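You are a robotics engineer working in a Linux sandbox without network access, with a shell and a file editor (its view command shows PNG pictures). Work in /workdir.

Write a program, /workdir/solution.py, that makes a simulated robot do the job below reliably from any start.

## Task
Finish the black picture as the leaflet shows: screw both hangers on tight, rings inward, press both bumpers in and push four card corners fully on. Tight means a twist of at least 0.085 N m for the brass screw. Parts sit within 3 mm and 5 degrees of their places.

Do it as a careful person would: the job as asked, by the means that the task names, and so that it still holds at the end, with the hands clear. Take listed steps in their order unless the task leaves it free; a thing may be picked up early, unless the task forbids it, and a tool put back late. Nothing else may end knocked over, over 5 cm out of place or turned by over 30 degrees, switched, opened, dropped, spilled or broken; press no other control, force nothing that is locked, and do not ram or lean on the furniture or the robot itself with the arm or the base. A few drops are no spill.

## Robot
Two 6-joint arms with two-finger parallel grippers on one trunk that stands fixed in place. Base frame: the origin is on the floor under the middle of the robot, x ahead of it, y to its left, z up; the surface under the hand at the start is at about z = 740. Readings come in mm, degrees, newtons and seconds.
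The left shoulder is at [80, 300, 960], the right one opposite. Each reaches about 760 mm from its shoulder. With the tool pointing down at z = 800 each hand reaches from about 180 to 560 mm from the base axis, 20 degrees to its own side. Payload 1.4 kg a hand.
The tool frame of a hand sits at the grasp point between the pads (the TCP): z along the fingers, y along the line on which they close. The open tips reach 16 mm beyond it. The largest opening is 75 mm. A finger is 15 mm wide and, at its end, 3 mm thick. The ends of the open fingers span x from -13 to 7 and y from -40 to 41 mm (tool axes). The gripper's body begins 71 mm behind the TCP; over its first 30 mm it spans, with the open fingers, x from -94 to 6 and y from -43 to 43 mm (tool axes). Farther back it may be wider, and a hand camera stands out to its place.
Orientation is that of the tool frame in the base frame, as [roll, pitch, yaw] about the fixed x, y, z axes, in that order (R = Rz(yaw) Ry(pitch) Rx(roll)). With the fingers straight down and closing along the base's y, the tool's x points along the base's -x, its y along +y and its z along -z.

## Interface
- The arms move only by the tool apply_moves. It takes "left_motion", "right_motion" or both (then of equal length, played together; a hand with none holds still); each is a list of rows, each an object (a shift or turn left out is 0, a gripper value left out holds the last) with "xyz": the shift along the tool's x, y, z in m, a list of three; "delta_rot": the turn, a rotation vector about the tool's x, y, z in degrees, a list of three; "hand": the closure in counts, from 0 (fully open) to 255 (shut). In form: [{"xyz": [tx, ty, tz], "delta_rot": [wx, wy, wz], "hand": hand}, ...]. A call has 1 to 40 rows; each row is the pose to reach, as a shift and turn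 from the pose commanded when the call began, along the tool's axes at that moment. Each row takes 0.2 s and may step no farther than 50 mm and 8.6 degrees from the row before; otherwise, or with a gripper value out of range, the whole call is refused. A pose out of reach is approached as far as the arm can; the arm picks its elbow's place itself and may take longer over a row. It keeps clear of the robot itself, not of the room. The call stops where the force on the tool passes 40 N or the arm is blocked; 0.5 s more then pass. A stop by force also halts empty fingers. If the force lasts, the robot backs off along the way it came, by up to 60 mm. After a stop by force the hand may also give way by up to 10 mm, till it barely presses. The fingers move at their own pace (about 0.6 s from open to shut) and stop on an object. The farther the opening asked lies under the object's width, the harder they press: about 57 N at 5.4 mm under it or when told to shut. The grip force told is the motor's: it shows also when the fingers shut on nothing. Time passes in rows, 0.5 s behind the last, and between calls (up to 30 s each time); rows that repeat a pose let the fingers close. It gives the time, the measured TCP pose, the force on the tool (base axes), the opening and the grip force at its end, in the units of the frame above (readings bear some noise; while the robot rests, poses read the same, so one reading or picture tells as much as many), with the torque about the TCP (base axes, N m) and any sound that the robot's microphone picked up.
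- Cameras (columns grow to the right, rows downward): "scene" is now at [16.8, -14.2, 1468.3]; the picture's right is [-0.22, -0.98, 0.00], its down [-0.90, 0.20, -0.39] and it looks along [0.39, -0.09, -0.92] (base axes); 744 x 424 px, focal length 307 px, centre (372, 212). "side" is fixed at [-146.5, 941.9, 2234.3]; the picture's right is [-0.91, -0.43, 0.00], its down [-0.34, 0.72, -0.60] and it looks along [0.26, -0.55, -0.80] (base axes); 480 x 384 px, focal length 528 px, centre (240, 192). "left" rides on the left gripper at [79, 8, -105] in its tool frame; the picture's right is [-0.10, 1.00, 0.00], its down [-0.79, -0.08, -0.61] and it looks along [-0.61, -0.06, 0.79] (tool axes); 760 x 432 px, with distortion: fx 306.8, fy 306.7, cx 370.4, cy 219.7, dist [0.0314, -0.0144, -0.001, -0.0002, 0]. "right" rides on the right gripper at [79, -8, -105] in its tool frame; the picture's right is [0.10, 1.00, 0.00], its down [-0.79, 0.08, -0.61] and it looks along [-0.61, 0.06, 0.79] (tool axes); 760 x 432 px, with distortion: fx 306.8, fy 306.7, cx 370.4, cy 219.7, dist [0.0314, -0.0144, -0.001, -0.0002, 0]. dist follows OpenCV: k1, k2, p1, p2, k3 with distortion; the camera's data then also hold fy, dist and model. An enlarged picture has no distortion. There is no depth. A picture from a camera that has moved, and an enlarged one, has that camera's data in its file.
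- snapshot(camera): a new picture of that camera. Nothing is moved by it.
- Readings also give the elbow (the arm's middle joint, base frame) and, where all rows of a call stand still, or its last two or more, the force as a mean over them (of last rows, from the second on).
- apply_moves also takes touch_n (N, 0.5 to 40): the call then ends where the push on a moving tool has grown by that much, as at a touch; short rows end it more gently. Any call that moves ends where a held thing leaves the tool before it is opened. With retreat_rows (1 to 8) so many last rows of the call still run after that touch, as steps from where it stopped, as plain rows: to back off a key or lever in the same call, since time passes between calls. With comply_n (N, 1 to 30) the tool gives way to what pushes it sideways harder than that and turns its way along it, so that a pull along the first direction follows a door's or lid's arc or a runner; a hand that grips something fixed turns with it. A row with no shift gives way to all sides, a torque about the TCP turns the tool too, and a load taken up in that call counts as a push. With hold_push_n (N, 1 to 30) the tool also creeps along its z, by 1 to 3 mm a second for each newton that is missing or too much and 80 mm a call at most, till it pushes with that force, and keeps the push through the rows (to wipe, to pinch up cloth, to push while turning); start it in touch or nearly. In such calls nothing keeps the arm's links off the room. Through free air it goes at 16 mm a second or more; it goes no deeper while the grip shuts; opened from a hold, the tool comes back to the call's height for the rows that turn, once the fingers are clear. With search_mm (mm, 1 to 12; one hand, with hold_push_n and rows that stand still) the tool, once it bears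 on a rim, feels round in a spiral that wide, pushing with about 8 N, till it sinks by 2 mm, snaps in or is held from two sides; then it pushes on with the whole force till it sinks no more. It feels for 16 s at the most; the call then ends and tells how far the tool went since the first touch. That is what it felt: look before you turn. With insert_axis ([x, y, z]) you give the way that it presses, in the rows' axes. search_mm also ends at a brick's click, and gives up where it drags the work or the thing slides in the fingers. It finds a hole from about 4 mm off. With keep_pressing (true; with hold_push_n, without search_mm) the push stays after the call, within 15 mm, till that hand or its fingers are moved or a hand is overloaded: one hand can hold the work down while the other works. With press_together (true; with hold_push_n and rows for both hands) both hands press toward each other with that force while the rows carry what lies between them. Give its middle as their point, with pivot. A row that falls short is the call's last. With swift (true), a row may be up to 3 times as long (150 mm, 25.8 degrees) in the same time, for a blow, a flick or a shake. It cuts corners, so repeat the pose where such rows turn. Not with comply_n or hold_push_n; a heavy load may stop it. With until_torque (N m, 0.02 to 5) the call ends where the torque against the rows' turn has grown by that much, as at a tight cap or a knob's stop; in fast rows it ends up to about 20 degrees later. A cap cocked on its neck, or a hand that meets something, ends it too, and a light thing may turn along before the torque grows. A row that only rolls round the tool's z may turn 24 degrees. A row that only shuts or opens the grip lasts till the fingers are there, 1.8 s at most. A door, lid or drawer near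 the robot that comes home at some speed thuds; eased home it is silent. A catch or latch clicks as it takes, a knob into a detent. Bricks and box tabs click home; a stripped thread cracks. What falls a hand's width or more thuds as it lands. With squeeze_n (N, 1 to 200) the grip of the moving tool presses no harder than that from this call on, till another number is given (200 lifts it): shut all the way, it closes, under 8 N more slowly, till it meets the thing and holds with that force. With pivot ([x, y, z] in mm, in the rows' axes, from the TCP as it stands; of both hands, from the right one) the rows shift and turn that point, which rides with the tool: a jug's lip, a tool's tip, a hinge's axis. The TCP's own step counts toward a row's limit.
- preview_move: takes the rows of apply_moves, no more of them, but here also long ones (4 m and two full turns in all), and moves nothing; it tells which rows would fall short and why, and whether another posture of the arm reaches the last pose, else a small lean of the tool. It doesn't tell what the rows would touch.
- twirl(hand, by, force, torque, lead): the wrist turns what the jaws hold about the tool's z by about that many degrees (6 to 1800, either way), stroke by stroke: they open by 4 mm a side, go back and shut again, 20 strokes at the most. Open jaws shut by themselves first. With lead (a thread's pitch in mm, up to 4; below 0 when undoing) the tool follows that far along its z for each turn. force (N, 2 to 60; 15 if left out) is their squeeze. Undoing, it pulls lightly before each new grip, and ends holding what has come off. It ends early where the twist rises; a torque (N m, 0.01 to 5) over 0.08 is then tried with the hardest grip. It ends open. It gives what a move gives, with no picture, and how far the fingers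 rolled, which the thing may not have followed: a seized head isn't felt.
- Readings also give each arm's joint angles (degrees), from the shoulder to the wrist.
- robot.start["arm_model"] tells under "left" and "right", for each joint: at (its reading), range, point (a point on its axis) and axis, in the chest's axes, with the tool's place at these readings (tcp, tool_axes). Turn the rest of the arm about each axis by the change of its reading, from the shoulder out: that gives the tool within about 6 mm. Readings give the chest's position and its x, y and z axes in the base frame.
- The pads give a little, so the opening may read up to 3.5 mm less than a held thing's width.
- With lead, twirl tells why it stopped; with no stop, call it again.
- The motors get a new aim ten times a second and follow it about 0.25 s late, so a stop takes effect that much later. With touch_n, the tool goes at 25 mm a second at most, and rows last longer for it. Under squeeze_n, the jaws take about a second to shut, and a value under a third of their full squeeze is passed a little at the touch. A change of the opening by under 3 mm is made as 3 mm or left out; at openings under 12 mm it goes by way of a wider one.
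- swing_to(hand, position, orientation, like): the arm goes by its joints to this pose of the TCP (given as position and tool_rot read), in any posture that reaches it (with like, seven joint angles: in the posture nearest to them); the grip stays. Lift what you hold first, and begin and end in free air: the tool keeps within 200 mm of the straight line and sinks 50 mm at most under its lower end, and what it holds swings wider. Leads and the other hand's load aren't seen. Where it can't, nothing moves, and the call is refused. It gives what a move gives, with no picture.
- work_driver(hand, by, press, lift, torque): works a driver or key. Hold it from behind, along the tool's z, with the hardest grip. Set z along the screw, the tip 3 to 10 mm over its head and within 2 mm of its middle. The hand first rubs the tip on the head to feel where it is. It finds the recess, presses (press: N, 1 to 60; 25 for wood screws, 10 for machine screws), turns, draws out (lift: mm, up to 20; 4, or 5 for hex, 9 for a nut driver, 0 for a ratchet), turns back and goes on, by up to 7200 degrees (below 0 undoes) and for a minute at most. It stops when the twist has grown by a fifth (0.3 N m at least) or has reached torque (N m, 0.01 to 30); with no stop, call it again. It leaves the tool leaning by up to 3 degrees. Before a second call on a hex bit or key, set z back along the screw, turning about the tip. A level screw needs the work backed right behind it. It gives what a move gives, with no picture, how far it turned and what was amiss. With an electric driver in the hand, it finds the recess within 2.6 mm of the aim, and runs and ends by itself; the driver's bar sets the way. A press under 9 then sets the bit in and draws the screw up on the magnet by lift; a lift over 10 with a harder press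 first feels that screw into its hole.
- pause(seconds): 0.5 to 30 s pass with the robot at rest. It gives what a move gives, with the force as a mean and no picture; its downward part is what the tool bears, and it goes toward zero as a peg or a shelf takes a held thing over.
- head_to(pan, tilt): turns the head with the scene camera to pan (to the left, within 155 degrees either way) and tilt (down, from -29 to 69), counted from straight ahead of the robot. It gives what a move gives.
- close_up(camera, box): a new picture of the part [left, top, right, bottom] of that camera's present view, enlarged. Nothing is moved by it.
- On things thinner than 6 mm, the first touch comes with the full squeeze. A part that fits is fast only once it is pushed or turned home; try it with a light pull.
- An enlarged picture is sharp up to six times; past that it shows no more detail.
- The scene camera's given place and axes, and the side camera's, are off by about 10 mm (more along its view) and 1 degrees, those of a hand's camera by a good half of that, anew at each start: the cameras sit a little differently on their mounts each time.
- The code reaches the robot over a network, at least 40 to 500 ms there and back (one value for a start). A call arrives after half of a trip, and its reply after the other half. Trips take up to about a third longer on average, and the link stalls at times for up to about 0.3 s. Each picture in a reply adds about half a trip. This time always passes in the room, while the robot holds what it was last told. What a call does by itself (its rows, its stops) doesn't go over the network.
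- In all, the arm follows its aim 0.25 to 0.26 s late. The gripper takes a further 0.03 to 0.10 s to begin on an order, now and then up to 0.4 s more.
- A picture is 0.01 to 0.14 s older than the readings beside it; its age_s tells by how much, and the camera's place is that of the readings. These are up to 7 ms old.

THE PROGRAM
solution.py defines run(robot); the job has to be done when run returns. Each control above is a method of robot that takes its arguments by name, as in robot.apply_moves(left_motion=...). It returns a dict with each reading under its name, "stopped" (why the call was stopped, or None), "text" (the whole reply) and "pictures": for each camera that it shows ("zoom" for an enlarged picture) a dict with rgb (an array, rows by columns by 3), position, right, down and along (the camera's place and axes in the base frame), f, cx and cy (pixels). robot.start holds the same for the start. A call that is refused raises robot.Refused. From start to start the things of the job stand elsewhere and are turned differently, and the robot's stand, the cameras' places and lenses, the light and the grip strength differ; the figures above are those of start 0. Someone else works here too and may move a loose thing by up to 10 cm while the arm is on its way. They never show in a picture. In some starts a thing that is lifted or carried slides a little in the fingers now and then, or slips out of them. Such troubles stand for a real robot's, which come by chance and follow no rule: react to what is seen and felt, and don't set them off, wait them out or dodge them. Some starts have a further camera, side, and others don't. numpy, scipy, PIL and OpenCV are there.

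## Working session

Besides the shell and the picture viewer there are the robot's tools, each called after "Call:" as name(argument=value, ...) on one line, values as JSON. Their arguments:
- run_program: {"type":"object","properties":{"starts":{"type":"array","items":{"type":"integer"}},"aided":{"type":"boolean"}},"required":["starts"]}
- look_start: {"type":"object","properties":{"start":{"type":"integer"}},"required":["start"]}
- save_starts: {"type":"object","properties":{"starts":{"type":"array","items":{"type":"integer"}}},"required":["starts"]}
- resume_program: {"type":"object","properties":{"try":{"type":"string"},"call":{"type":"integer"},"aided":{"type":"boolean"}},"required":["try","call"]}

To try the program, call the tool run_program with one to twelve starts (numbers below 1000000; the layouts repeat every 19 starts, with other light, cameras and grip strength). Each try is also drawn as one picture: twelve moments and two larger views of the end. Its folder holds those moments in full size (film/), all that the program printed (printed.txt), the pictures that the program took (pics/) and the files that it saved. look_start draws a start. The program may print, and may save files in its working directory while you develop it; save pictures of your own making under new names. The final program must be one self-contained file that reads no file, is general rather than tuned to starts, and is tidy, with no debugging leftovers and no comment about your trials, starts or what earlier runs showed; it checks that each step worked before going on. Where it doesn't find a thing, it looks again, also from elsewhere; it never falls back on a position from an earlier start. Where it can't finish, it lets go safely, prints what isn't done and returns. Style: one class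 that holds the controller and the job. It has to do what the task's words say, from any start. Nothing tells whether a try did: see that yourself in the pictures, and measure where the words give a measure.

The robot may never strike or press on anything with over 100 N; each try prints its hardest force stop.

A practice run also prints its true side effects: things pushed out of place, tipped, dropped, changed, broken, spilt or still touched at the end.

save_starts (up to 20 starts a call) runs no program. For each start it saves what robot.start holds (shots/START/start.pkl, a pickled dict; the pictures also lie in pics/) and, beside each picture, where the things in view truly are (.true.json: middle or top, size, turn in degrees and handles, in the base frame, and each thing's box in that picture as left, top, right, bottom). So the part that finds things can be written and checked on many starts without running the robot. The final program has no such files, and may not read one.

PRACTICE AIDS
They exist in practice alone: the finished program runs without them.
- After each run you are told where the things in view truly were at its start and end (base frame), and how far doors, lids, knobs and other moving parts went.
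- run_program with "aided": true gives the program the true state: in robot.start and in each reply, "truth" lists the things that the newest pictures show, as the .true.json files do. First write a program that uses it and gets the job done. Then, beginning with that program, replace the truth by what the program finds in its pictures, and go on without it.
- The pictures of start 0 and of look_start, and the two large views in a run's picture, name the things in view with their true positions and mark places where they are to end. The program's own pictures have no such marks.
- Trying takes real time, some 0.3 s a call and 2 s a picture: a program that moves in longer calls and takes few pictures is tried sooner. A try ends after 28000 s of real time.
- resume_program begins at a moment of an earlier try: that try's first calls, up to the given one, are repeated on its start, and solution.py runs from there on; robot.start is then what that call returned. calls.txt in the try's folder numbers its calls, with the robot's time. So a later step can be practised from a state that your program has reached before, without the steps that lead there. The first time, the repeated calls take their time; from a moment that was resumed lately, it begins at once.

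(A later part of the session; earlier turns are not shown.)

```bash
cd /workdir && cat src/b_shapes.py src/e_look.py
```

```text
# ---------------------------------------------------------------- the things

def brick(x, y, z):
    return np.array(list(itertools.product(x, y, z)), float)


def circle(radius, x=0.0, y=0.0, z=0.0, count=24):
    angles = np.arange(count) * 2 * np.pi / count
    return np.c_[x + radius * np.cos(angles), y + radius * np.sin(angles), np.full(count, float(z))]


def rectangle(half_length, half_width, x=0.0):
    """A loop of short stretches, so that it may run past a camera."""
    corners = np.c_[np.multiply((half_length, half_width), QUADRANTS) + (x, 0), np.zeros(4)]
    sides = [np.linspace(a, b, int(norm(b - a) / 15), endpoint=False) for a, b in zip(corners, np.roll(corners, -1, 0))]
    return np.roll(np.vstack(sides), 1, 0)


def lathe(*profile):
    return np.vstack([circle(radius, z=z) for radius, z in profile])


def wire(points, radius):
    """One round rod for each stretch between the points."""
    rods = []
        across = np.linalg.svd((b - a)[None])[2][1:]
        rim = circle(radius, count=10)[:, :2] @ across
        rods.append(np.vstack([a + rim, b + rim]))
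    return rods


def shape(name, pieces, pitch, loops=(), **more):
    """A thing made of convex pieces, with flat loops drawn on it.

    The pitch is the spacing of the points at which its outline is tested.
    """
    points = np.vstack(list(pieces) + [loop for loop, _ in loops])
    middle = (points.min(0) + points.max(0)) / 2
    few = points[np.unique((points @ brick(*[(-1, 0.01, 1.02)] * 3).T).argmax(0))]
    return Record(name=name, pieces=pieces, loops=loops, pitch=pitch, points=points, few=few,
                  middle=middle, radius=norm(points - middle).max(), **more)


def pinches(place, width, pad, pitches, squeeze, flips=(0, 180), play=6, worth=1.0):
    """Ways to pinch a thing across the y axis of a place on it, with the pad's point there.

    The grips are the thing's poses in tool axes. Holds of less worth are for tight spots.
    """
    return [Record(grip=inverse(place @ DOWN @ turn('y', pitch) @ turn('z', flip) @ shift(*np.negative(pad))),
                   width=width, opening=width + 2 * play, squeeze=squeeze, pitch=pitch, worth=worth)
            for pitch in pitches for flip in flips]


def resting(model, *turns):
    """The poses in which the thing, so turned, stands on the origin."""
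    turns = np.array(turns)
    x, y, _ = carry(turns, model.middle).T
    return shift(-x, -y, -carry(turns, model.points)[..., 2].min(1)) @ turns


TABLE_Z, BOARD_Z, PICTURE_Z = 740.0, 751.0, 824.0
PICTURE_HALF, PICTURE_THICKNESS = np.array([125.0, 100.0]), 22.0
SCREW_HOLES = ((35.0, 85.0), (35.0, -85.0))
BUMPER_HOLES = ((-110.0, 30.0), (-110.0, -30.0))
SCREW_TRAVEL, CRADLE_TRAVEL = 9.45, 43.0
QUADRANTS = ((1, 1), (-1, 1), (-1, -1), (1, -1))
UPRIGHT, ROUND = np.eye(4), turn('z', np.arange(0.0, 360, 10))
ALL_ROUND, SLANTS = np.arange(-180.0, 180, 5), np.arange(-50.0, 51, 10)

# The picture's origin is in the middle of its back, with x toward its top.
PICTURE = shape('picture', [], 5, [(rectangle(123.5, 98.5), 1), (rectangle(11.2, 25.8, 53.1), 1)]
                + [(circle(2.6, *hole, count=16), -1) for hole in SCREW_HOLES + BUMPER_HOLES])
TAPED_PICTURE = shape('picture', [], 3, PICTURE.loops + [(rectangle(102.6, 77.85), 0), (rectangle(80.25, 55.95), 0)])
# How yellow its back is: the rim, the tape, the panel and the label, as (near, far, half width, shade).
PICTURE_PATTERN = ((-125, 125, 100, 1.0), (-105, 105, 79, 2.0), (-81, 81, 56, 0.9), (50, 72, 25, 0.0))

# Of each part: the turns that leave it alike, how far it wobbles in the fingers,
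# the range of its tints, the score that marks a find, its holds, the ways in which it may rest, those in which it
# waits for a new hold, and the tilts from which it drops into these.
RING_PLANE = shift(13.6, 0, 3) @ turn('y', -56)
RING = carry(RING_PLANE, np.vstack([(0, -7, 0), (0, -9.5, 0), np.roll(circle(9.5, 10.8, count=12), 3, 0)[:7],
                                    (0, 9.5, 0), (0, 7, 0)]))
RING_HOLDS = pinches(RING_PLANE @ shift(8.5) @ turn('y', 56), 21.6, (0.5, 0, 10), ALL_ROUND, 25)
HANGER = shape('hanger', [brick((-8.4, 15.4), (-7.2, 7.2), (0, 1.55)), brick((11.5, 15.5), (-7.2, 7.2), (1.55, 4.4))]
               + wire(RING, 1.1), 1.2, [(circle(3.17, z=1.55, count=16), 0), (circle(3.17, count=16)[::-1], 0)],
               alike=UPRIGHT[None], wobble=(0.8, 0.9, 0.8, 2.5, 2.5, 4), tints=((-1, -1), (0.26, 0.42)), sure=0.6, tilts=[UPRIGHT],
               holds=RING_HOLDS + pinches(shift(-1, 0, 0.7), 14.4, (0, 0, 12), ALL_ROUND, 25))
ASKEW = (25, -25, 155, -155)
HANGER.holds += pinches(RING_PLANE @ shift(8) @ turn('y', 56), 21.6, (0, 0, 11), SLANTS, 12, ASKEW, 3.5, 0.3)
HANGER.holds += pinches(shift(-3, 0, 0.7), 14.4, (0, 0, 11), SLANTS - 60, 12, ASKEW, 5, 0.3)
for place in (RING_PLANE @ shift(17.5) @ turn('y', 90), shift(-4, 0, 0.8) @ turn('y', -90)):
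    HANGER.holds += pinches(place @ turn('z', 90), 2, (0, 0, 11), SLANTS, 25, worth=0.33)
    for lean in (0, 20, -20):
        HANGER.holds += pinches(place @ shift(z=1.5) @ turn('y', lean) @ turn('z', 90), 2, (0, 0, 12.5), SLANTS[1::2], 25,
                                (0, 180) + ASKEW, 4.5, 0.25 - abs(lean) / 300)
HANGER.holds += [hold for aside in (-3, 0, 3.5) for hold in pinches(
    RING_PLANE @ shift(9) @ turn('y', 56), 21.6, (aside, 0, 12.5), SLANTS, 25, play=3, worth=0.7)]
HANGER.rests = resting(HANGER, UPRIGHT, turn('y', 60), turn('y', 210), turn('x', 80), turn('x', -80))
HANGER.waits = HANGER.rests[:2]

SCREW = shape('screw', [lathe((1.8, 0), (2.5, 0.9), (2.5, 12)), lathe((4.5, 12), (4.5, 14.8), (3.6, 16))], 0.7,
              [(circle(radius, z=16, count=16), 0) for radius in (2.85, 3.6)], alike=ROUND, wobble=(0.6, 0.5, 0.6, 4, 4, 1),
              tints=((0, 0.6), (2, 4)), sure=0.6, tilts=[UPRIGHT],
              holds=pinches(shift(z=13.4), 9, (0, 0, 11.5), ALL_ROUND, 25, (0,)))
SCREW.holds += pinches(shift(z=14.5), 9, (0, 0, 13.3), SLANTS, 25, (0,), 3, 0.6)
SCREW.holds += [hold for sign in (1, -1) for pitch in np.arange(30.0, 111, 10) for hold in pinches(
    shift(z=13.4), 9, (sign * np.interp(pitch, (55, 105), (3.6, -3.6)) - 0.5, 0, 12.7), [sign * pitch], 25, (0,), 5, 0.9)]
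SCREW.rests = resting(SCREW, UPRIGHT, turn('y', 80), turn('y', 180), turn('y', 13))
SCREW.waits = SCREW.rests[:2]
SCREW_HEAD = shape('screw head', SCREW.pieces[1:], 0.7, SCREW.loops[:1])

BUMPER = shape('bumper', [lathe((1, 0), (2.4, 2.4), (2.4, 6)), lathe((7.5, 6), (7.5, 13), (5.3, 15.6))], 1,
               [(circle(5.3, z=15.6, count=16), 0)], alike=ROUND, wobble=(0.6, 0.5, 0.6, 2, 2, 1),
               tints=((-0.2, -0.3), (0.2, 0.32)), sure=0.65, tilts=turn('y', np.array([0.0, 14, -14])),
               holds=pinches(shift(z=10), 15, (0, 0, 12), ALL_ROUND, 25, (0,)))
BUMPER.holds += pinches(shift(z=11.8), 15, (0, 0, 12.5), SLANTS, 25, (0,), 3.5, 0.7)
BUMPER.holds += pinches(shift(z=8.5), 15, (0, 0, 12), SLANTS + 180, 25, (0,), worth=0.9)
BUMPER.rests = resting(BUMPER, UPRIGHT, turn('y', 90), turn('y', 180), turn('y', 43))
BUMPER.waits = BUMPER.rests[:2]

# A corner stands on its mouth with its tip along z. It is held by its faces or, very gently, by a wall's ends.
CORNER_FACE = np.array([(x, 13.55, z) for x, z in ((-34.2, 0), (-36.8, 3.6), (0, 40.3), (36.8, 3.6), (34.2, 0))])
CORNER_FACES = [CORNER_FACE, CORNER_FACE * (-1, -1, 1)]
CORNER_TIP, CORNER_DEPTH = np.array([0, 0, 40.3]), 37.8
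CORNER = shape('corner', [np.vstack(CORNER_FACES)], 2, [(face, 0) for face in CORNER_FACES],
               alike=turn('z', np.array([0.0, 180])), wobble=(1.2, 0.6, 1.2, 0.4, 1.5, 1), tints=((0.08, 0.15), (0.45, 0.58)), sure=0.7,
               tilts=[UPRIGHT] + [turn('y', way) @ turn('x', -28) @ turn('y', -way) for way in (0, 110, -110)],
               holds=pinches(shift(z=31), 27, (0, 0, 11), np.arange(-50.0, 51, 10), 18, (0,))
               + pinches(shift(25, 0, 7), 27, (0, 0, 11), np.arange(80.0, 151, 10), 10)
               + [hold for wall in (45, -45) for pitch in np.arange(-40.0, 71, 5) for hold in pinches(
                   shift(z=3.55) @ turn('y', wall) @ shift(0, 2, 23) @ turn('y', -90) @ turn('x', -90),
                   52, (0, 0, np.interp(pitch, (20, 60), (4, 10))), [pitch], 9)])
CORNER.rests = resting(CORNER, turn('x', 90), UPRIGHT, turn('y', 135))
CORNER.waits = CORNER.rests[:1]

PARTS_BOARD = shape('parts board', [brick((-130, 130), (-110, 110), (-11, 0))], 8)
CORNER_BOARD = shape('corner board', [brick((-120, 120), (-110, 110), (-11, 0))], 8)
CRADLE = shape('cradle', [brick((-139, 139), (-22, 22), (-84, -10))], 4, alike=UPRIGHT[None],
               holds=pinches(shift(-134, 0, -19), 44, (0, 0, 10), SLANTS, 200)
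               + pinches(shift(-135, 0, -16), 44, (-5, 0, 10), SLANTS, 200, worth=0.9))
LEAFLET_LEAN = turn('y', 31)
LEAFLET = shape('leaflet', [carry(LEAFLET_LEAN, brick((0, 1), (-212, 212), (0, 300)))], 12)
BLOCK = shape('tool block', [brick((-35, 35), (-52.5, 52.5), (0, 70))], 4, [(circle(5, z=70, count=12), -1)])
BLOCK_HOLE = shape('hole', [], 1, [(circle(5, z=64), -1)])
DRIVER = shape('driver', [np.vstack([circle(radius, 15 * x, 15 * y, z, 12) for x, y in QUADRANTS
                                     for radius, z in ((2, 111), (6, 115), (6, 216), (2, 220))])], 4,
               alike=turn('z', np.array([0.0, 90, 180, 270])),
               holds=pinches(shift(z=172), 42, (-6, 0, -4), np.arange(-90.0, -34, 5), 200, (0,), 0))
DRIVER.room = (-26, -24, 60), (26, 24, 222)
DRIVER.few = np.vstack([DRIVER.few, brick((0,), (0,), range(0, 100, 12)), circle(28, z=100, count=8)])
BIT = shape('bit', [lathe((0.7, 0), (2.65, 6.5), (2.65, 23.5)), lathe((3.05, 23.5), (3.05, 60))], 0.7)
FINGER_END = np.array([(6.3, 0, -6), (6.3, 0, 13.2), (4.5, 0, 15), (-5.3, 0, 15), (-24, 0, -6),
                       (5.8, 6, -6), (5.8, 2.3, 13), (4.2, 1.8, 14.7), (-5.3, 1.8, 14.7), (-22, 4, -6)])
FINGER = np.vstack([FINGER_END, brick((-70, 7), (0, 26), (-60,))])
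PALM = brick((-94, 8), (-66, 66), (-100, -60))
FINGERS = shape('fingers', [(FINGER_END + (0, FULL_OPENING / 2, 0)) * (1, sign, 1) for sign in (1, -1)], 0.5)


def corner_seat(quadrant):
    """The pose of a fitted corner in the picture's axes."""
    return (shift(*PICTURE_HALF * quadrant, -PICTURE_THICKNESS / 2) @ turn('z', np.degrees(np.arctan2(*quadrant[::-1])))
            @ turn('y', 90) @ turn('z', 90) @ shift(z=-CORNER_DEPTH))


def corner_entries():
    """Poses, from its seat, in which a corner hangs partly on; and how much worse each is than straight and deep."""
    poses, costs = [], []
    for skew, aside, depth in itertools.product((0, 9, -9, 17, -17, 25, -25), (0, 8, -8, 15, -15, 19, -19), (15, 19, 23)):
        widest = max(depth * np.tan(np.radians(45 + sign * skew)) + sign * aside for sign in (1, -1))
        if abs(aside) + depth < CORNER_DEPTH - 3 and widest < 33:
            poses.append(shift(z=CORNER_DEPTH) @ turn('y', skew) @ shift(-aside, 0, -depth))
            costs.append(0.01 * abs(skew) + 0.005 * abs(aside) + 0.03 * (23 - depth))
    return np.array(poses), np.array(costs)


    # ------------------------------------------------------------ cameras

    def look(self, arm=None, points=None):
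        """A view from the hand's camera or, with no arm, the scene camera; enlarged round the points."""
        name = arm.name if arm else 'scene'
        pose = self.tool(arm) @ self.camera(arm) if arm else self.scene_pose
        if points is None:
            picture = self.lenses[name] = self.robot.snapshot(camera=name)['pictures'][name]
        else:
            whole = view_of(self.lenses[name], pose)
            pixels, size = project(whole, points), np.array(whole.image.shape[1::-1])
            pixels = np.clip(pixels, 0, size)
            half = size / 2 * np.clip((np.ptp(pixels, axis=0) / size).max(), 1 / 6, 0.95)
            centre = np.clip((pixels.min(0) + pixels.max(0)) / 2, half, size - half)
            box = np.rint(np.r_[centre - half, centre + half]).astype(int).tolist()
            picture = self.robot.close_up(camera=name, box=box)['pictures']['zoom']
        view = view_of(picture, self.given_pose(picture) if pose is None else pose)
        if arm:
            fingers = [(FINGER + (0, arm.opening / 2, 0)) * (1, sign, 1) for sign in (1, -1)]
            hide(view, [carry(self.tool(arm), piece) for piece in fingers + [PALM]], 2 if arm.finger_sighting else 12)
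        return view

    def look_at(self, arm, point, reach):
        return self.look(arm, point + reach * np.vstack([np.eye(3), -np.eye(3), 0.58 * brick(*[(-1, 1)] * 3)]))

    def viewpoints(self, arm, point, distances, rise, ignore=()):
        """Free joint postures at which the hand's camera sees the point, rise degrees above its axis."""
        bearing, slope, roll, distance = (grid.ravel() for grid in np.meshgrid(
            np.arange(-180.0, 180, 20), np.arange(0.0, 66, 13), (-25.0, 0, 25), distances))
        cameras = (shift(*point) @ turn('z', bearing) @ turn('x', 180 - slope) @ turn('z', roll)
                   @ shift(z=-distance) @ turn('x', -rise))
        joints = self.joints_for(arm, cameras @ inverse(self.camera(arm)))
        good = np.flatnonzero(self.limit_margin(joints) > 5)
        good = good[self.clearance(arm, joints[good]) > (12 if arm.calibrated else 45)]
        good = good[self.in_sight(cameras[good, :3, 3], point, ignore)]
        return joints[good], cameras[good]

    @staticmethod
    def effort(arm, joints):
        return norm(joints - arm.joints)

    # ------------------------------------------------------------ calibration

    def sight_picture(self, arm):
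        """Measures where the hand's camera sees the picture, and corrects the arm's model by it."""
        view = self.look(arm, carry(self.picture, 1.1 * PICTURE.points) if arm.sightings else None)
        guesses = [stepped(self.picture, (0, 0, z, 0, 0, yaw)) for z in range(-24, 25, 12) for yaw in range(-9, 10, 3)]
        starts = [self.picture] + [match[1] for match in search(view, PICTURE, guesses, 60, 3.0, 5)]
        fit = max((align(view, PICTURE, start, spread(20, 20, 20, 6, 6, 6), (18, 12, 8, 5, 3, 2)) for start in starts),
                  key=lambda fit: fit.score)
        if fit.score < 0.65 or fit.seen < 0.4:
            return False
        fit = align(view, TAPED_PICTURE, fit.pose, spread(20, 20, 20, 6, 6, 6), (3, 2, 2))
        arm.sightings.append(Record(joints=arm.joints, slack=arm.slack[0], seen=inverse(view.pose) @ fit.pose,
                                    place=self.picture, weight=whitener(fit.doubt + ARM_SCATTER)))
        self.fit_faults(arm)
        return True

    def sight_fingers(self, arm):
        """Measures where the hand's camera sees its own open fingertips."""
        view = self.look(arm, carry(self.tool(arm), brick((-5, 15), (-58, 58), (0, 20))))
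        view.pose, view.hidden[:] = arm.mount, 0
        starts = search(view, FINGERS, shift(*np.outer(arm.mount[:3, 3], np.arange(-0.18, 0.19, 0.012))), 24, 0.5, 3, 1)
        fit = max((align(view, FINGERS, start, spread(8, 8, 8, 1, 1, 1), (12, 8, 5, 3, 2)) for _, start in starts),
                  key=lambda fit: fit.score)
        if fit.score > 0.4:
            arm.finger_sighting = Record(seen=inverse(arm.mount) @ fit.pose,
                                         weight=whitener(fit.doubt + spread(0.05, 0.05, 0.05, 0.7, 1.5, 0.4)))
            self.fit_faults(arm)

    def fit_faults(self, arm):
        joints, slack, seen, place, weight = (np.array([getattr(sighting, key) for sighting in arm.sightings])
                                              for key in ('joints', 'slack', 'seen', 'place', 'weight'))

        def misfit(faults):
            mount = arm.mount @ twist(faults[MOUNT])
            errors = gap(self.tool(arm, joints, faults, slack) @ mount @ seen, place)
            parts = [np.einsum('nij,nj->ni', weight, errors).ravel(), (faults - FAULT_MEAN) / FAULT_SPREAD]
            if arm.finger_sighting:
                parts.append(arm.finger_sighting.weight @ gap(mount @ arm.finger_sighting.seen, np.eye(4)))
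            return np.concatenate(parts)

        arm.faults = least_squares(misfit, arm.faults, x_scale=FAULT_SPREAD, loss='soft_l1', f_scale=2.5,
                                   ftol=1e-4, max_nfev=30).x

    def calibrate(self, arm):
        """Learns the arm's faults from views of the picture in postures as unlike as may be."""
        self.park(self.other(arm))
        visited = []
        for _ in range(12):
            joints, cameras = self.viewpoints(arm, self.picture[:3, 3], (250.0, 310.0), 8)
            if visited:
                novelty = norm((joints[:, None] - visited) * (2, 1.5, 1, 1, 1.5, 0.7)).min(1)
                merit = np.minimum(novelty, 90) - 0.2 * self.effort(arm, joints)
            else:
                merit = -self.effort(arm, joints) - 200 * cameras[:, 2, 2]
            visited.append(joints[merit.argmax()])
            if self.travel(arm, visited[-1], FULL_OPENING) and self.sight_picture(arm) and not arm.finger_sighting:
                self.sight_fingers(arm)
            arm.calibrated = len(arm.sightings) >= 3 and bool(arm.finger_sighting)
            if len(arm.sightings) >= 6 and arm.calibrated:
                break
        return arm.calibrated
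```

```bash
cd /workdir && cat src/c_vision.py src/f_survey.py
```

```text
# ---------------------------------------------------------------- pictures

def view_of(picture, pose):
    """A picture together with the pose of the camera that took it."""
    return Record(image=picture['rgb'].astype(np.float32), pose=pose, hidden=np.zeros(picture['rgb'].shape[:2], np.uint8),
                  focal=np.array([picture['f'], picture.get('fy', picture['f'])], float),
                  centre=np.array([picture['cx'], picture['cy']], float) - 0.5,
                  distortion=np.array(picture.get('dist', np.zeros(5)), float))


def project(view, points):
    local = (points - view.pose[:3, 3]) @ view.pose[:3, :3]
    x, y = np.moveaxis(local[..., :2] / np.maximum(local[..., 2:], 1), -1, 0)
    k1, k2, p1, p2, _ = view.distortion
    square = np.minimum(x * x + y * y, 2.6)
    gain = 1 + k1 * square + k2 * square**2
    bent = [x * gain + 2 * p1 * x * y + p2 * (square + 2 * x * x),
            y * gain + 2 * p2 * x * y + p1 * (square + 2 * y * y)]
    return np.stack(bent, -1) * view.focal + view.centre


def rays(view, pixels):
    flat = (np.reshape(pixels, (-1, 1, 2)) - view.centre) / view.focal
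    flat = cv2.undistortPoints(flat, np.eye(3), view.distortion).reshape(-1, 2)
    return unit(np.c_[flat, np.ones(len(flat))] @ view.pose[:3, :3].T)


def on_level(view, pixels, z):
    """Where the pixels' rays meet the level z."""
    along = rays(view, pixels)
    return view.pose[:3, 3] + along * ((z - view.pose[2, 3]) / along[:, 2])[:, None]


def in_picture(view, pixels, margin=0.0):
    size = np.array(view.image.shape[1::-1])
    return ((pixels >= margin) & (pixels <= size - 1 - margin)).all(-1)


def sample(image, pixels):
    pixels = pixels.astype(np.float32)
    return cv2.remap(image, pixels[..., 0], pixels[..., 1], cv2.INTER_LINEAR, borderMode=cv2.BORDER_REPLICATE)


def blur(image, sigma):
    return cv2.GaussianBlur(image, (0, 0), sigma)


def aimed_view(view, point, reach, grain):
    """The view as by a camera aimed at the point, at grain mm a pixel."""
    along = point - view.pose[:3, 3]
    right = unit(np.cross(view.pose[:3, 1], along))
    axes = np.c_[right, np.cross(unit(along), right), unit(along)]
    half, focal = int(reach / grain), norm(along) / grain
    row, column = np.mgrid[-half:half + 1, -half:half + 1]
    pixels = project(view, view.pose[:3, 3] + np.dstack([column, row, np.full(row.shape, focal)]) @ axes.T)
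    image = sample(blur(view.image, max(0.3, 0.45 * view.focal[0] / focal)), pixels)
    return Record(image=image, pose=pose_of(view.pose[:3, 3], axes), focal=np.full(2, focal),
                  centre=np.full(2, float(half)), distortion=np.zeros(5), hidden=~in_view(view, pixels))


def outline(view, model, pose, coarseness=1.0):
    """Points of the model's outline in this view, their outward normals in the picture and their shades.

    A shade of 1 says that the inside is the brighter side, -1 the darker, 0 either.
    """
    starts, ends, owners, shades, hulls = [], [], [], [], []
    for index, piece in enumerate(model.pieces):
        pixels = project(view, carry(pose, piece))
        order = cv2.convexHull(pixels.astype(np.float32), returnPoints=False).ravel()
        hulls.append(pixels[order])
        starts.append(piece[order])
        ends.append(piece[np.roll(order, -1)])
        owners += [index] * len(order)
        shades += [0] * len(order)
    eye = carry(inverse(pose), view.pose[:3, 3])
    for loop, shade in model.loops:
        if unit(np.cross(loop[1] - loop[0], loop[2] - loop[1])) @ unit(eye - loop[0]) > 0.1:
            starts.append(np.roll(loop, -1, 0))
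            ends.append(loop)
            owners += [-1] * len(loop)
            shades += [shade] * len(loop)
    if not starts:
        return np.zeros((0, 3)), np.zeros((0, 2)), np.zeros(0)
    starts, ends, owners = np.vstack(starts), np.vstack(ends), np.array(owners)
    lengths = norm(np.cross(ends - starts, unit(starts - eye))) / (model.pitch * coarseness)
    lengths = np.maximum(lengths, np.where(owners < 0, 1 / coarseness, 1e-6))
    marks = np.arange(0.5, lengths.sum())
    edge = np.searchsorted(np.cumsum(lengths), marks)
    left = (np.cumsum(lengths)[edge] - marks) / lengths[edge]
    points = ends[edge] + (starts - ends)[edge] * left[:, None]
    tangents = unit(project(view, carry(pose, ends)) - project(view, carry(pose, starts)))[edge]
    normals = tangents[:, ::-1] * (1, -1)
    beyond = project(view, carry(pose, points)) + normals * 0.2 * view.focal[0] / norm(eye)
    free = np.ones(len(points), bool)
    for index, hull in enumerate(hulls):
        outward = (np.roll(hull, -1, 0) - hull)[:, ::-1] * (1, -1)
        covered = (beyond @ outward.T < (hull * outward).sum(1)).all(1)
        free &= ~covered | (owners[edge] == index) | (owners[edge] < 0)
    return points[free], normals[free], np.array(shades)[edge][free]


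def silhouette(view, pieces, rim=0):
    """Which pixels the convex pieces cover."""
    mask = np.zeros(view.hidden.shape, np.uint8)
    for piece in pieces:
        hull = cv2.convexHull(np.rint(np.clip(project(view, piece), -1e4, 1e4)).astype(np.int32))
        cv2.fillConvexPoly(mask, hull, 1)
        cv2.polylines(mask, [hull], True, 1, max(1, 2 * rim))
    return mask > 0


def hide(view, pieces, rim=2):
    """Marks what the convex pieces cover in the view as not to be trusted."""
    view.hidden |= silhouette(view, pieces, rim)


def in_view(view, pixels):
    """Which of the pixels lie in the picture and are not hidden."""
    inside = in_picture(view, pixels, 3)
    column, row = np.rint(pixels * inside[..., None]).astype(int).T
    return inside & (view.hidden[row, column].T == 0)


def edge_field(image, faint=2.5):
    """Edge directions as complex numbers of the doubled angle, near 1 in size at clear edges."""
    smooth = blur(image, 0.7)
    slope = (cv2.Sobel(smooth, -1, 1, 0) + 1j * cv2.Sobel(smooth, -1, 0, 1)) / 8
    return (slope**2).sum(2) / ((np.abs(slope)**2).sum(2) + faint**2)


def search(view, model, poses, reach, grain, keep=4, level=1e3):
    """Slides each pose up to reach across the view; gives the best matches as (score, pose).

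    A change of height counts level times as much as one of place.
    """
    centre = np.mean([carry(pose, model.middle) for pose in poses], 0)
    near = aimed_view(view, centre, reach + 1.5 * model.radius + 8 * grain, grain)
    field = (edge_field(near.image, 6.0) * ~near.hidden).astype(np.complex64)
    span = int(reach / grain)
    windows = np.lib.stride_tricks.sliding_window_view(field, (2 * span + 1, 2 * span + 1))
    matches = []
    for pose in poses:
        points, normals, _ = outline(near, model, pose, 1.6)
        if len(points) < 8:
            continue
        corner = np.clip(np.rint(project(near, carry(pose, points))).astype(int) - span, 0, len(windows) - 1)
        wanted = ((normals[:, 0] - 1j * normals[:, 1])**2).astype(np.complex64)
        scores = np.tensordot(wanted, windows[corner[:, 1], corner[:, 0]], 1).real / len(points)
        peaks = np.argwhere(scores == cv2.dilate(scores, np.ones((9, 9), np.uint8)))
        middle = carry(pose, model.middle)
        for row, column in peaks[np.argsort(-scores[tuple(peaks.T)])[:max(1, keep // len(poses))]]:
            ray, sight = rays(near, project(near, middle) + (column - span, row - span))[0], middle - view.pose[:3, 3]
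            weighted = ray * (1, 1, level**2)
            matches.append((float(scores[row, column]), shift(*ray * (weighted @ sight) / (weighted @ ray) - sight) @ pose))
    return sorted(matches, key=lambda match: -match[0])[:keep]


def find_moved(views, reckoned, shiny, point, reach, grain=0.2):
    """Finds a thing near the point by what has changed between two views of a still camera.

    Its convex pieces are given as reckoned for each view; what the shiny pieces mirror doesn't count.
    Gives the area that speaks for it and the shift, across the line of sight, to where it truly is.
    """
    before, after = (aimed_view(view, point, 20 + reach / 2, grain) for view in views)
    change = np.log(blur(after.image, 1) + 10) - np.log(blur(before.image, 1) + 10)
    shadows = cv2.medianBlur(np.pad(np.clip(128.5 + 200 * change, 0, 255).astype(np.uint8), [(60,), (60,), (0,)], 'reflect'), 121)
    change -= (shadows[60:-60, 60:-60].astype(np.float32) - 128) / 200
    change = ((change - 0.6 * change.mean(2, keepdims=True))**2).sum(2)
    change, shown = cv2.morphologyEx(change, cv2.MORPH_OPEN, np.ones((5, 5), np.uint8)), ~(before.hidden | after.hidden)
    usual = 2 * np.sqrt(np.prod(np.percentile(np.r_[change[shown], 0], (50, 97)))) + 1e-4
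    evidence = shown * np.minimum((change - usual) / (change + usual), 1 - 1.15 * silhouette(after, shiny, 2))
    wide = aimed_view(views[1], point, 20 + 1.5 * reach, grain)
    old, new = (silhouette(wide, pieces) for pieces in reckoned)
    areas = sum(cv2.matchTemplate(mask.astype(np.float32), weights.astype(np.float32), cv2.TM_CCORR)
                for mask, weights in ((old ^ new, evidence), (old & new, np.maximum(evidence, -0.5))))
    _, area, _, place = cv2.minMaxLoc(areas)
    return area * grain**2, after.pose[:3, :2] @ (len(areas) // 2 - np.array(place)) * grain


def likeness(view, model, pose):
    """How well the model, so posed, accounts for the picture (0 to 1), and the colour inside it."""
    near = aimed_view(view, carry(pose, model.middle), 1.3 * model.radius + 3, model.pitch / 2)
    points, normals, _ = outline(near, model, pose)
    field = edge_field(near.image, 6.0) * ~near.hidden
    column, row = np.rint(project(near, carry(pose, points)) + normals * [[[-0.7]], [[0.7]]]).astype(int).T
    agreement = (field[row, column].T * (normals[:, 0] - 1j * normals[:, 1])**2).real.max(0).mean()
    inside = near.image[silhouette(near, [carry(pose, piece) for piece in model.pieces]) & ~near.hidden]
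    return agreement, np.median(inside, axis=0) if len(inside) else np.zeros(3)


def nearest_edges(view, pixels, normals, shades, reach):
    """How far along each normal the likeliest edge lies, and how clear it is (0 to 1)."""
    steps = np.arange(-np.ceil(reach) - 1.5, np.ceil(reach) + 1.6, 0.5)
    line = pixels[:, None] + normals[:, None] * steps[:, None]
    side = normals[:, None, ::-1] * (1, -1)
    strips = [sample(view.image, line + side * k) for k in (-1.2, 0, 1.2)]
    profile = sum(strips) / 3
    across = norm(profile[:, 4:] + profile[:, 3:-1] - profile[:, 1:-3] - profile[:, :-4]) / 3
    along = norm(strips[2] - strips[0])[:, 2:-2] / 2.4
    before, here, after = across[:, :-2], across[:, 1:-1], across[:, 2:]
    clear = np.clip((here**2 - along[:, 1:-1]**2) / (here**2 + along[:, 1:-1]**2 + 9), 0, 1)
    merit = clear * np.sqrt(here) * np.exp(-(steps[3:-3] / reach)**2) * ((here >= before) & (here > after))
    merit *= (profile[:, 5:-1] - profile[:, 1:-5]).sum(2) * shades[:, None] <= 0
    best = np.arange(len(pixels)), merit.argmax(1)
    curve = np.minimum(before[best] + after[best] - 2 * here[best], -1e-6)
    offsets = steps[3:-3][best[1]] + np.clip((before[best] - after[best]) / curve / 4, -0.3, 0.3)
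    return offsets, clear[best] * (merit[best] > 0)


def align(view, model, pose, doubt, reaches):
    """Fits the model's outline to the edges in the view.

    The doubt is the covariance of the pose as stepped() moves it; the reaches
    are the search widths in pixels. Gives the pose, its new doubt and the
    share of the outline that lies on clear edges.
    """
    prior, firmness, score = pose, inverse(doubt), 0.0
    for reach in reaches:
        points, normals, shades = outline(view, model, pose)
        pixels = project(view, carry(pose, points))
        seen = in_view(view, pixels)
        if seen.sum() < 12:
            return Record(pose=prior, doubt=inverse(firmness), score=0.0, seen=0.0)
        points, normals, pixels = points[seen], normals[seen], pixels[seen]
        offsets, clear = nearest_edges(view, pixels, normals, shades[seen], reach)
        world = carry(pose, points)
        motions = [axis for axis in np.eye(3)] + [np.radians(np.cross(axis, world - pose[:3, 3])) for axis in np.eye(3)]
        slopes = np.array([((project(view, world + 0.01 * motion) - pixels) * normals).sum(1) * 100
                           for motion in motions]).T
        step, drift = np.zeros(6), gap(pose, prior)
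        for width in np.maximum(np.array([1, 0.5, 0.25, 0.15]) * reach, 0.6):
            weights = clear / (1 + ((offsets - slopes @ step) / width)**2)**2 / (2 * width)**2
            doubt = inverse(slopes.T * weights @ slopes + firmness)
            step = doubt @ (slopes.T @ (weights * offsets) - firmness @ drift)
        pose = stepped(pose, step)
        score = np.mean(clear * np.exp(-((offsets - slopes @ step) / 1.5)**2))
    return Record(pose=pose, doubt=doubt, score=score, seen=seen.mean())


def merge(pose, doubt, fit, eye, scatter=0.25, depth_scatter=0.012):
    """Weighs a pose against a fit seen from the eye, whose depth is little sure. Gives the pose and its doubt."""
    sight = np.r_[fit.pose[:3, 3] - eye, 0, 0, 0]
    noise = fit.doubt + spread(*[scatter] * 3, 0.5, 0.5, 0.5) + np.outer(sight, sight) * depth_scatter**2
    gain = doubt @ inverse(doubt + noise)
    return stepped(pose, gain @ gap(fit.pose, pose)), doubt - gain @ doubt


def spread(*sigmas):
    return np.diag(np.square(np.array(sigmas, float)))


def whitener(doubt):
    return inverse(np.linalg.cholesky(doubt))


def plan_view(view, z, low, high, grain):
    """The level z as seen from above, with the place of each pixel."""
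    x, y = np.meshgrid(np.arange(low[0], high[0], grain), np.arange(low[1], high[1], grain))
    places = np.dstack([x, y, np.full(x.shape, z)])
    pixels = project(view, places)
    return sample(view.image, pixels) * in_picture(view, pixels)[..., None], places


def tints(image):
    """How much redder than green, and how much greener than blue, each pixel is."""
    red, green, blue = np.moveaxis(np.log(image + 8), -1, 0)
    return red - green, green - blue


def patches(mask, opening=0, least=1):
    """The pixels (column, row) of each patch of the mask, the largest first."""
    mask = mask.astype(np.uint8)
    if opening:
        mask = cv2.morphologyEx(mask, cv2.MORPH_OPEN, np.ones((opening, opening), np.uint8))
    _, labels, stats, _ = cv2.connectedComponentsWithStats(mask)
    return [np.argwhere(labels == label)[:, ::-1] for label in 1 + np.argsort(-stats[1:, 4]) if stats[label, 4] >= least]


def match_pattern(plan, places, pattern, yaws):
    """The score and pose at which a pattern of shaded rectangles fits a plan view best."""
    grain = places[0, 1, 0] - places[0, 0, 0]
    half = int((np.abs(pattern).max() + 25) / grain)
    y, x = np.mgrid[-half:half + 1, -half:half + 1] * grain
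    matches = []
    for yaw in yaws:
        local = (x + 1j * y) * np.exp(-1j * np.radians(yaw))
        template = np.zeros(x.shape, np.float32)
        for near, far, width, shade in pattern:
            template[(local.real > near) & (local.real < far) & (np.abs(local.imag) < width)] = shade
        _, score, _, (column, row) = cv2.minMaxLoc(cv2.matchTemplate(plan, blur(template, 0.8), cv2.TM_CCOEFF_NORMED))
        matches.append((score, shift(*places[row + half, column + half]) @ turn('z', yaw)))
    return max(matches, key=lambda match: match[0])


ON_LEVEL = spread(2, 2, 0.1, 0.3, 0.3, 5)
ARM_SCATTER = spread(0.35, 0.35, 0.3, 0.12, 0.12, 0.15)


    # ------------------------------------------------------------ the table

    def survey(self):
        """Finds the picture and the large things round it with the scene camera."""
        self.set_box('unknown', np.eye(4), (100, -1500, 0), (1500, 1500, TABLE_Z + 245))
        for arm in self.arms:
            self.park(arm)
        del self.boxes['unknown']
        for pan, tilt in ((-6, 60), (-6, 52), (15, 55), (-25, 55)):
            self.take_in(self.robot.head_to(pan=pan, tilt=tilt))
            self.scene_pose = None
            view = self.look()
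            self.scene_pose = view.pose
            if self.find_picture(view) and self.find_furniture(view):
                return True
        return False

    def find_picture(self, view):
        """Finds the picture by its tape. It lies level at a known height, which corrects the camera's pose."""
        plan, places = plan_view(view, PICTURE_Z, (50, -700), (1000, 700), 4)
        score, pose = match_pattern(tints(blur(plan, 0.8))[1], places, PICTURE_PATTERN, range(0, 360, 4))
        if score < 0.7:
            return False
        pose = align(view, PICTURE, pose, spread(10, 10, 20, 2, 2, 4), (5, 3, 2)).pose
        near = self.look(None, carry(pose, 1.15 * PICTURE.points))
        fit = align(near, PICTURE, pose, spread(5, 5, 10, 1, 1, 1), (6, 3, 2))
        fit.pose = align(near, TAPED_PICTURE, fit.pose, spread(5, 5, 10, 1, 1, 1), (3, 2, 2)).pose
        self.place_picture(fit.pose)
        self.scene_pose = view.pose = self.picture @ inverse(fit.pose) @ view.pose
        self.set_box('table', shift(z=TABLE_Z), (0, -1500, -60), (1500, 1500, 0))
        return fit.score > 0.6

    def place_picture(self, pose):
        """Notes where the picture is; what is on it has gone with it."""
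        pose = shift(*pose[:2, 3], PICTURE_Z) @ turn('z', heading(pose))
        for part in self.parts:
            if part.pose is not None and self.box_distance(self.boxes['picture'], part.pose[:3, 3]) < 20:
                part.pose = pose @ inverse(self.picture) @ part.pose
        self.picture = pose
        self.set_box('picture', pose, (*-PICTURE_HALF, -PICTURE_THICKNESS), (*PICTURE_HALF, 0))
        self.set_box('cradle', pose, CRADLE.points.min(0), CRADLE.points.max(0))
        self.set_box('cradle across', pose, (-22, -114, -84), (22, 114, -10))

    def track_picture(self, reach):
        """Finds the picture again, within reach of where it was. Tells whether it is seen to lie level."""
        view = self.mask_room(self.look(None, carry(self.picture, (1.1 + reach / 100) * PICTURE.points)))
        starts = [self.picture]
        if reach > 10:
            starts += [pose for _, pose in search(view, PICTURE, self.picture @ turn('z', np.arange(-40.0, 41, 2)), reach, 2.0)]
        else:
            self.mask_parts(view)
        fit = max((align(view, PICTURE, start, spread(4, 4, 0.02, 0.02, 0.02, 2), (10, 6, 3, 2)) for start in starts),
                  key=lambda fit: fit.score)
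        tilt = norm(gap(align(view, PICTURE, fit.pose, spread(2, 2, 3, 2, 2, 1), (12, 8, 5, 3, 2)).pose, fit.pose)[3:5])
        print('   track', gap(fit.pose, self.picture), round(fit.score, 2) * (tilt < 0.5), round(fit.seen, 2), 'tilt', round(tilt, 2), 'v', view.index)  # DEV
        level = fit.score > 0.5 and tilt < 1
        if level and fit.seen > 0.25:
            self.place_picture(fit.pose)
        return level

    @staticmethod
    def match(view, model, poses, reach, grain):
        """The best fit of a large upright thing near the poses."""
        fits = [align(view, model, pose, spread(8, 8, 2, 0.3, 0.3, 4), (4, 3, 2))
                for _, pose in search(view, model, poses, reach, grain, 3)]
        return max(fits, key=lambda fit: fit.score)

    def find_furniture(self, view):
        """Finds the two boards, the driver in its block and the leaflet."""
        plan, places = plan_view(view, BOARD_Z, self.picture[:2, 3] - (330, 620), self.picture[:2, 3] + (330, 620), 4)
        red, yellow = tints(blur(plan, 0.8))
        across = carry(inverse(self.picture), places)[..., 1]
        wood = (red > 0.09) & (red < 0.55) & (yellow > 0.4) & (np.abs(across) > 150)
        grey = (yellow < np.median(yellow) - 0.1) & (red > np.median(red)) & (np.abs(across) > 150)
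        grey &= np.abs(carry(inverse(self.picture), places)[..., 0]) < 170
        self.boards = []
        for model, mask in ((PARTS_BOARD, wood), (CORNER_BOARD, grey)):
            length, width, _ = model.points.max(0)
            _, pose = match_pattern(mask.astype(np.float32), places, [(-length, length, width, 1)],
                                    heading(self.picture) + np.arange(-30, 31, 3))
            fit = self.match(view, model, pose @ turn('z', np.arange(-6.0, 7, 2)), 40, 2.5)
            if fit.score < 0.35:
                return False
            near = self.look(None, carry(fit.pose, model.points))
            hide(near, [self.box_corners(SHELF)])
            fit = align(near, model, fit.pose, spread(3, 3, 0.5, 0.2, 0.2, 1), (6, 4, 2))
            print('   board', round(fit.score, 2), round(fit.seen, 2), fit.pose[2, 3].round(1))  # DEV
            self.boards.append(fit.pose)
            self.set_box(model.name, fit.pose, model.points.min(0), model.points.max(0))
        self.set_box('rack', self.boards[0], (-21, -94, 0), (9, 79, 6))
        self.set_box('fence', self.picture, (-600, -900, -200), (800, -590, 800))
        fit = self.match(view, LEAFLET, self.picture @ shift(240, 0, TABLE_Z - PICTURE_Z)
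                         @ turn('z', np.arange(-24.0, 25, 2)), 130, 4.0)
        self.set_box('leaflet', fit.pose @ LEAFLET_LEAN, (-4, -220, 0), (60, 220, 308))
        self.leaflet = fit
        return self.find_driver(view)

    def find_driver(self, view):
        red, yellow = tints(blur(view.image, 0.8))
        for patch in patches((red > 0.55) & (yellow > 0.7), 3, 100):
            middle = on_level(view, patch.mean(0), BOARD_Z + 175)[0]
            if norm(middle[:2] - self.boards[0][:2, 3]) < 220:
                break
        else:
            return False
        pose = shift(*middle[:2], self.boards[0][2, 3] + 6) @ turn('z', heading(self.boards[0]))
        near = self.look(None, carry(pose, brick((-50, 50), (-70, 70), (0, 225))))
        self.driver = self.match(near, DRIVER, pose @ turn('z', np.arange(-40.0, 41, 5)), 40, 1.2)
        self.driver.name, self.driver.model = 'driver', DRIVER
        pose = shift(*self.driver.pose[:2, 3], self.boards[0][2, 3]) @ turn('z', heading(self.boards[0]))
        self.block = self.match(near, BLOCK, pose @ turn('z', np.arange(-15.0, 16, 3)), 25, 1.2)
        self.set_box('block', self.block.pose, BLOCK.points.min(0), BLOCK.points.max(0))
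        self.set_box('driver', self.driver.pose, *DRIVER.room)
        return self.driver.score > 0.3
```

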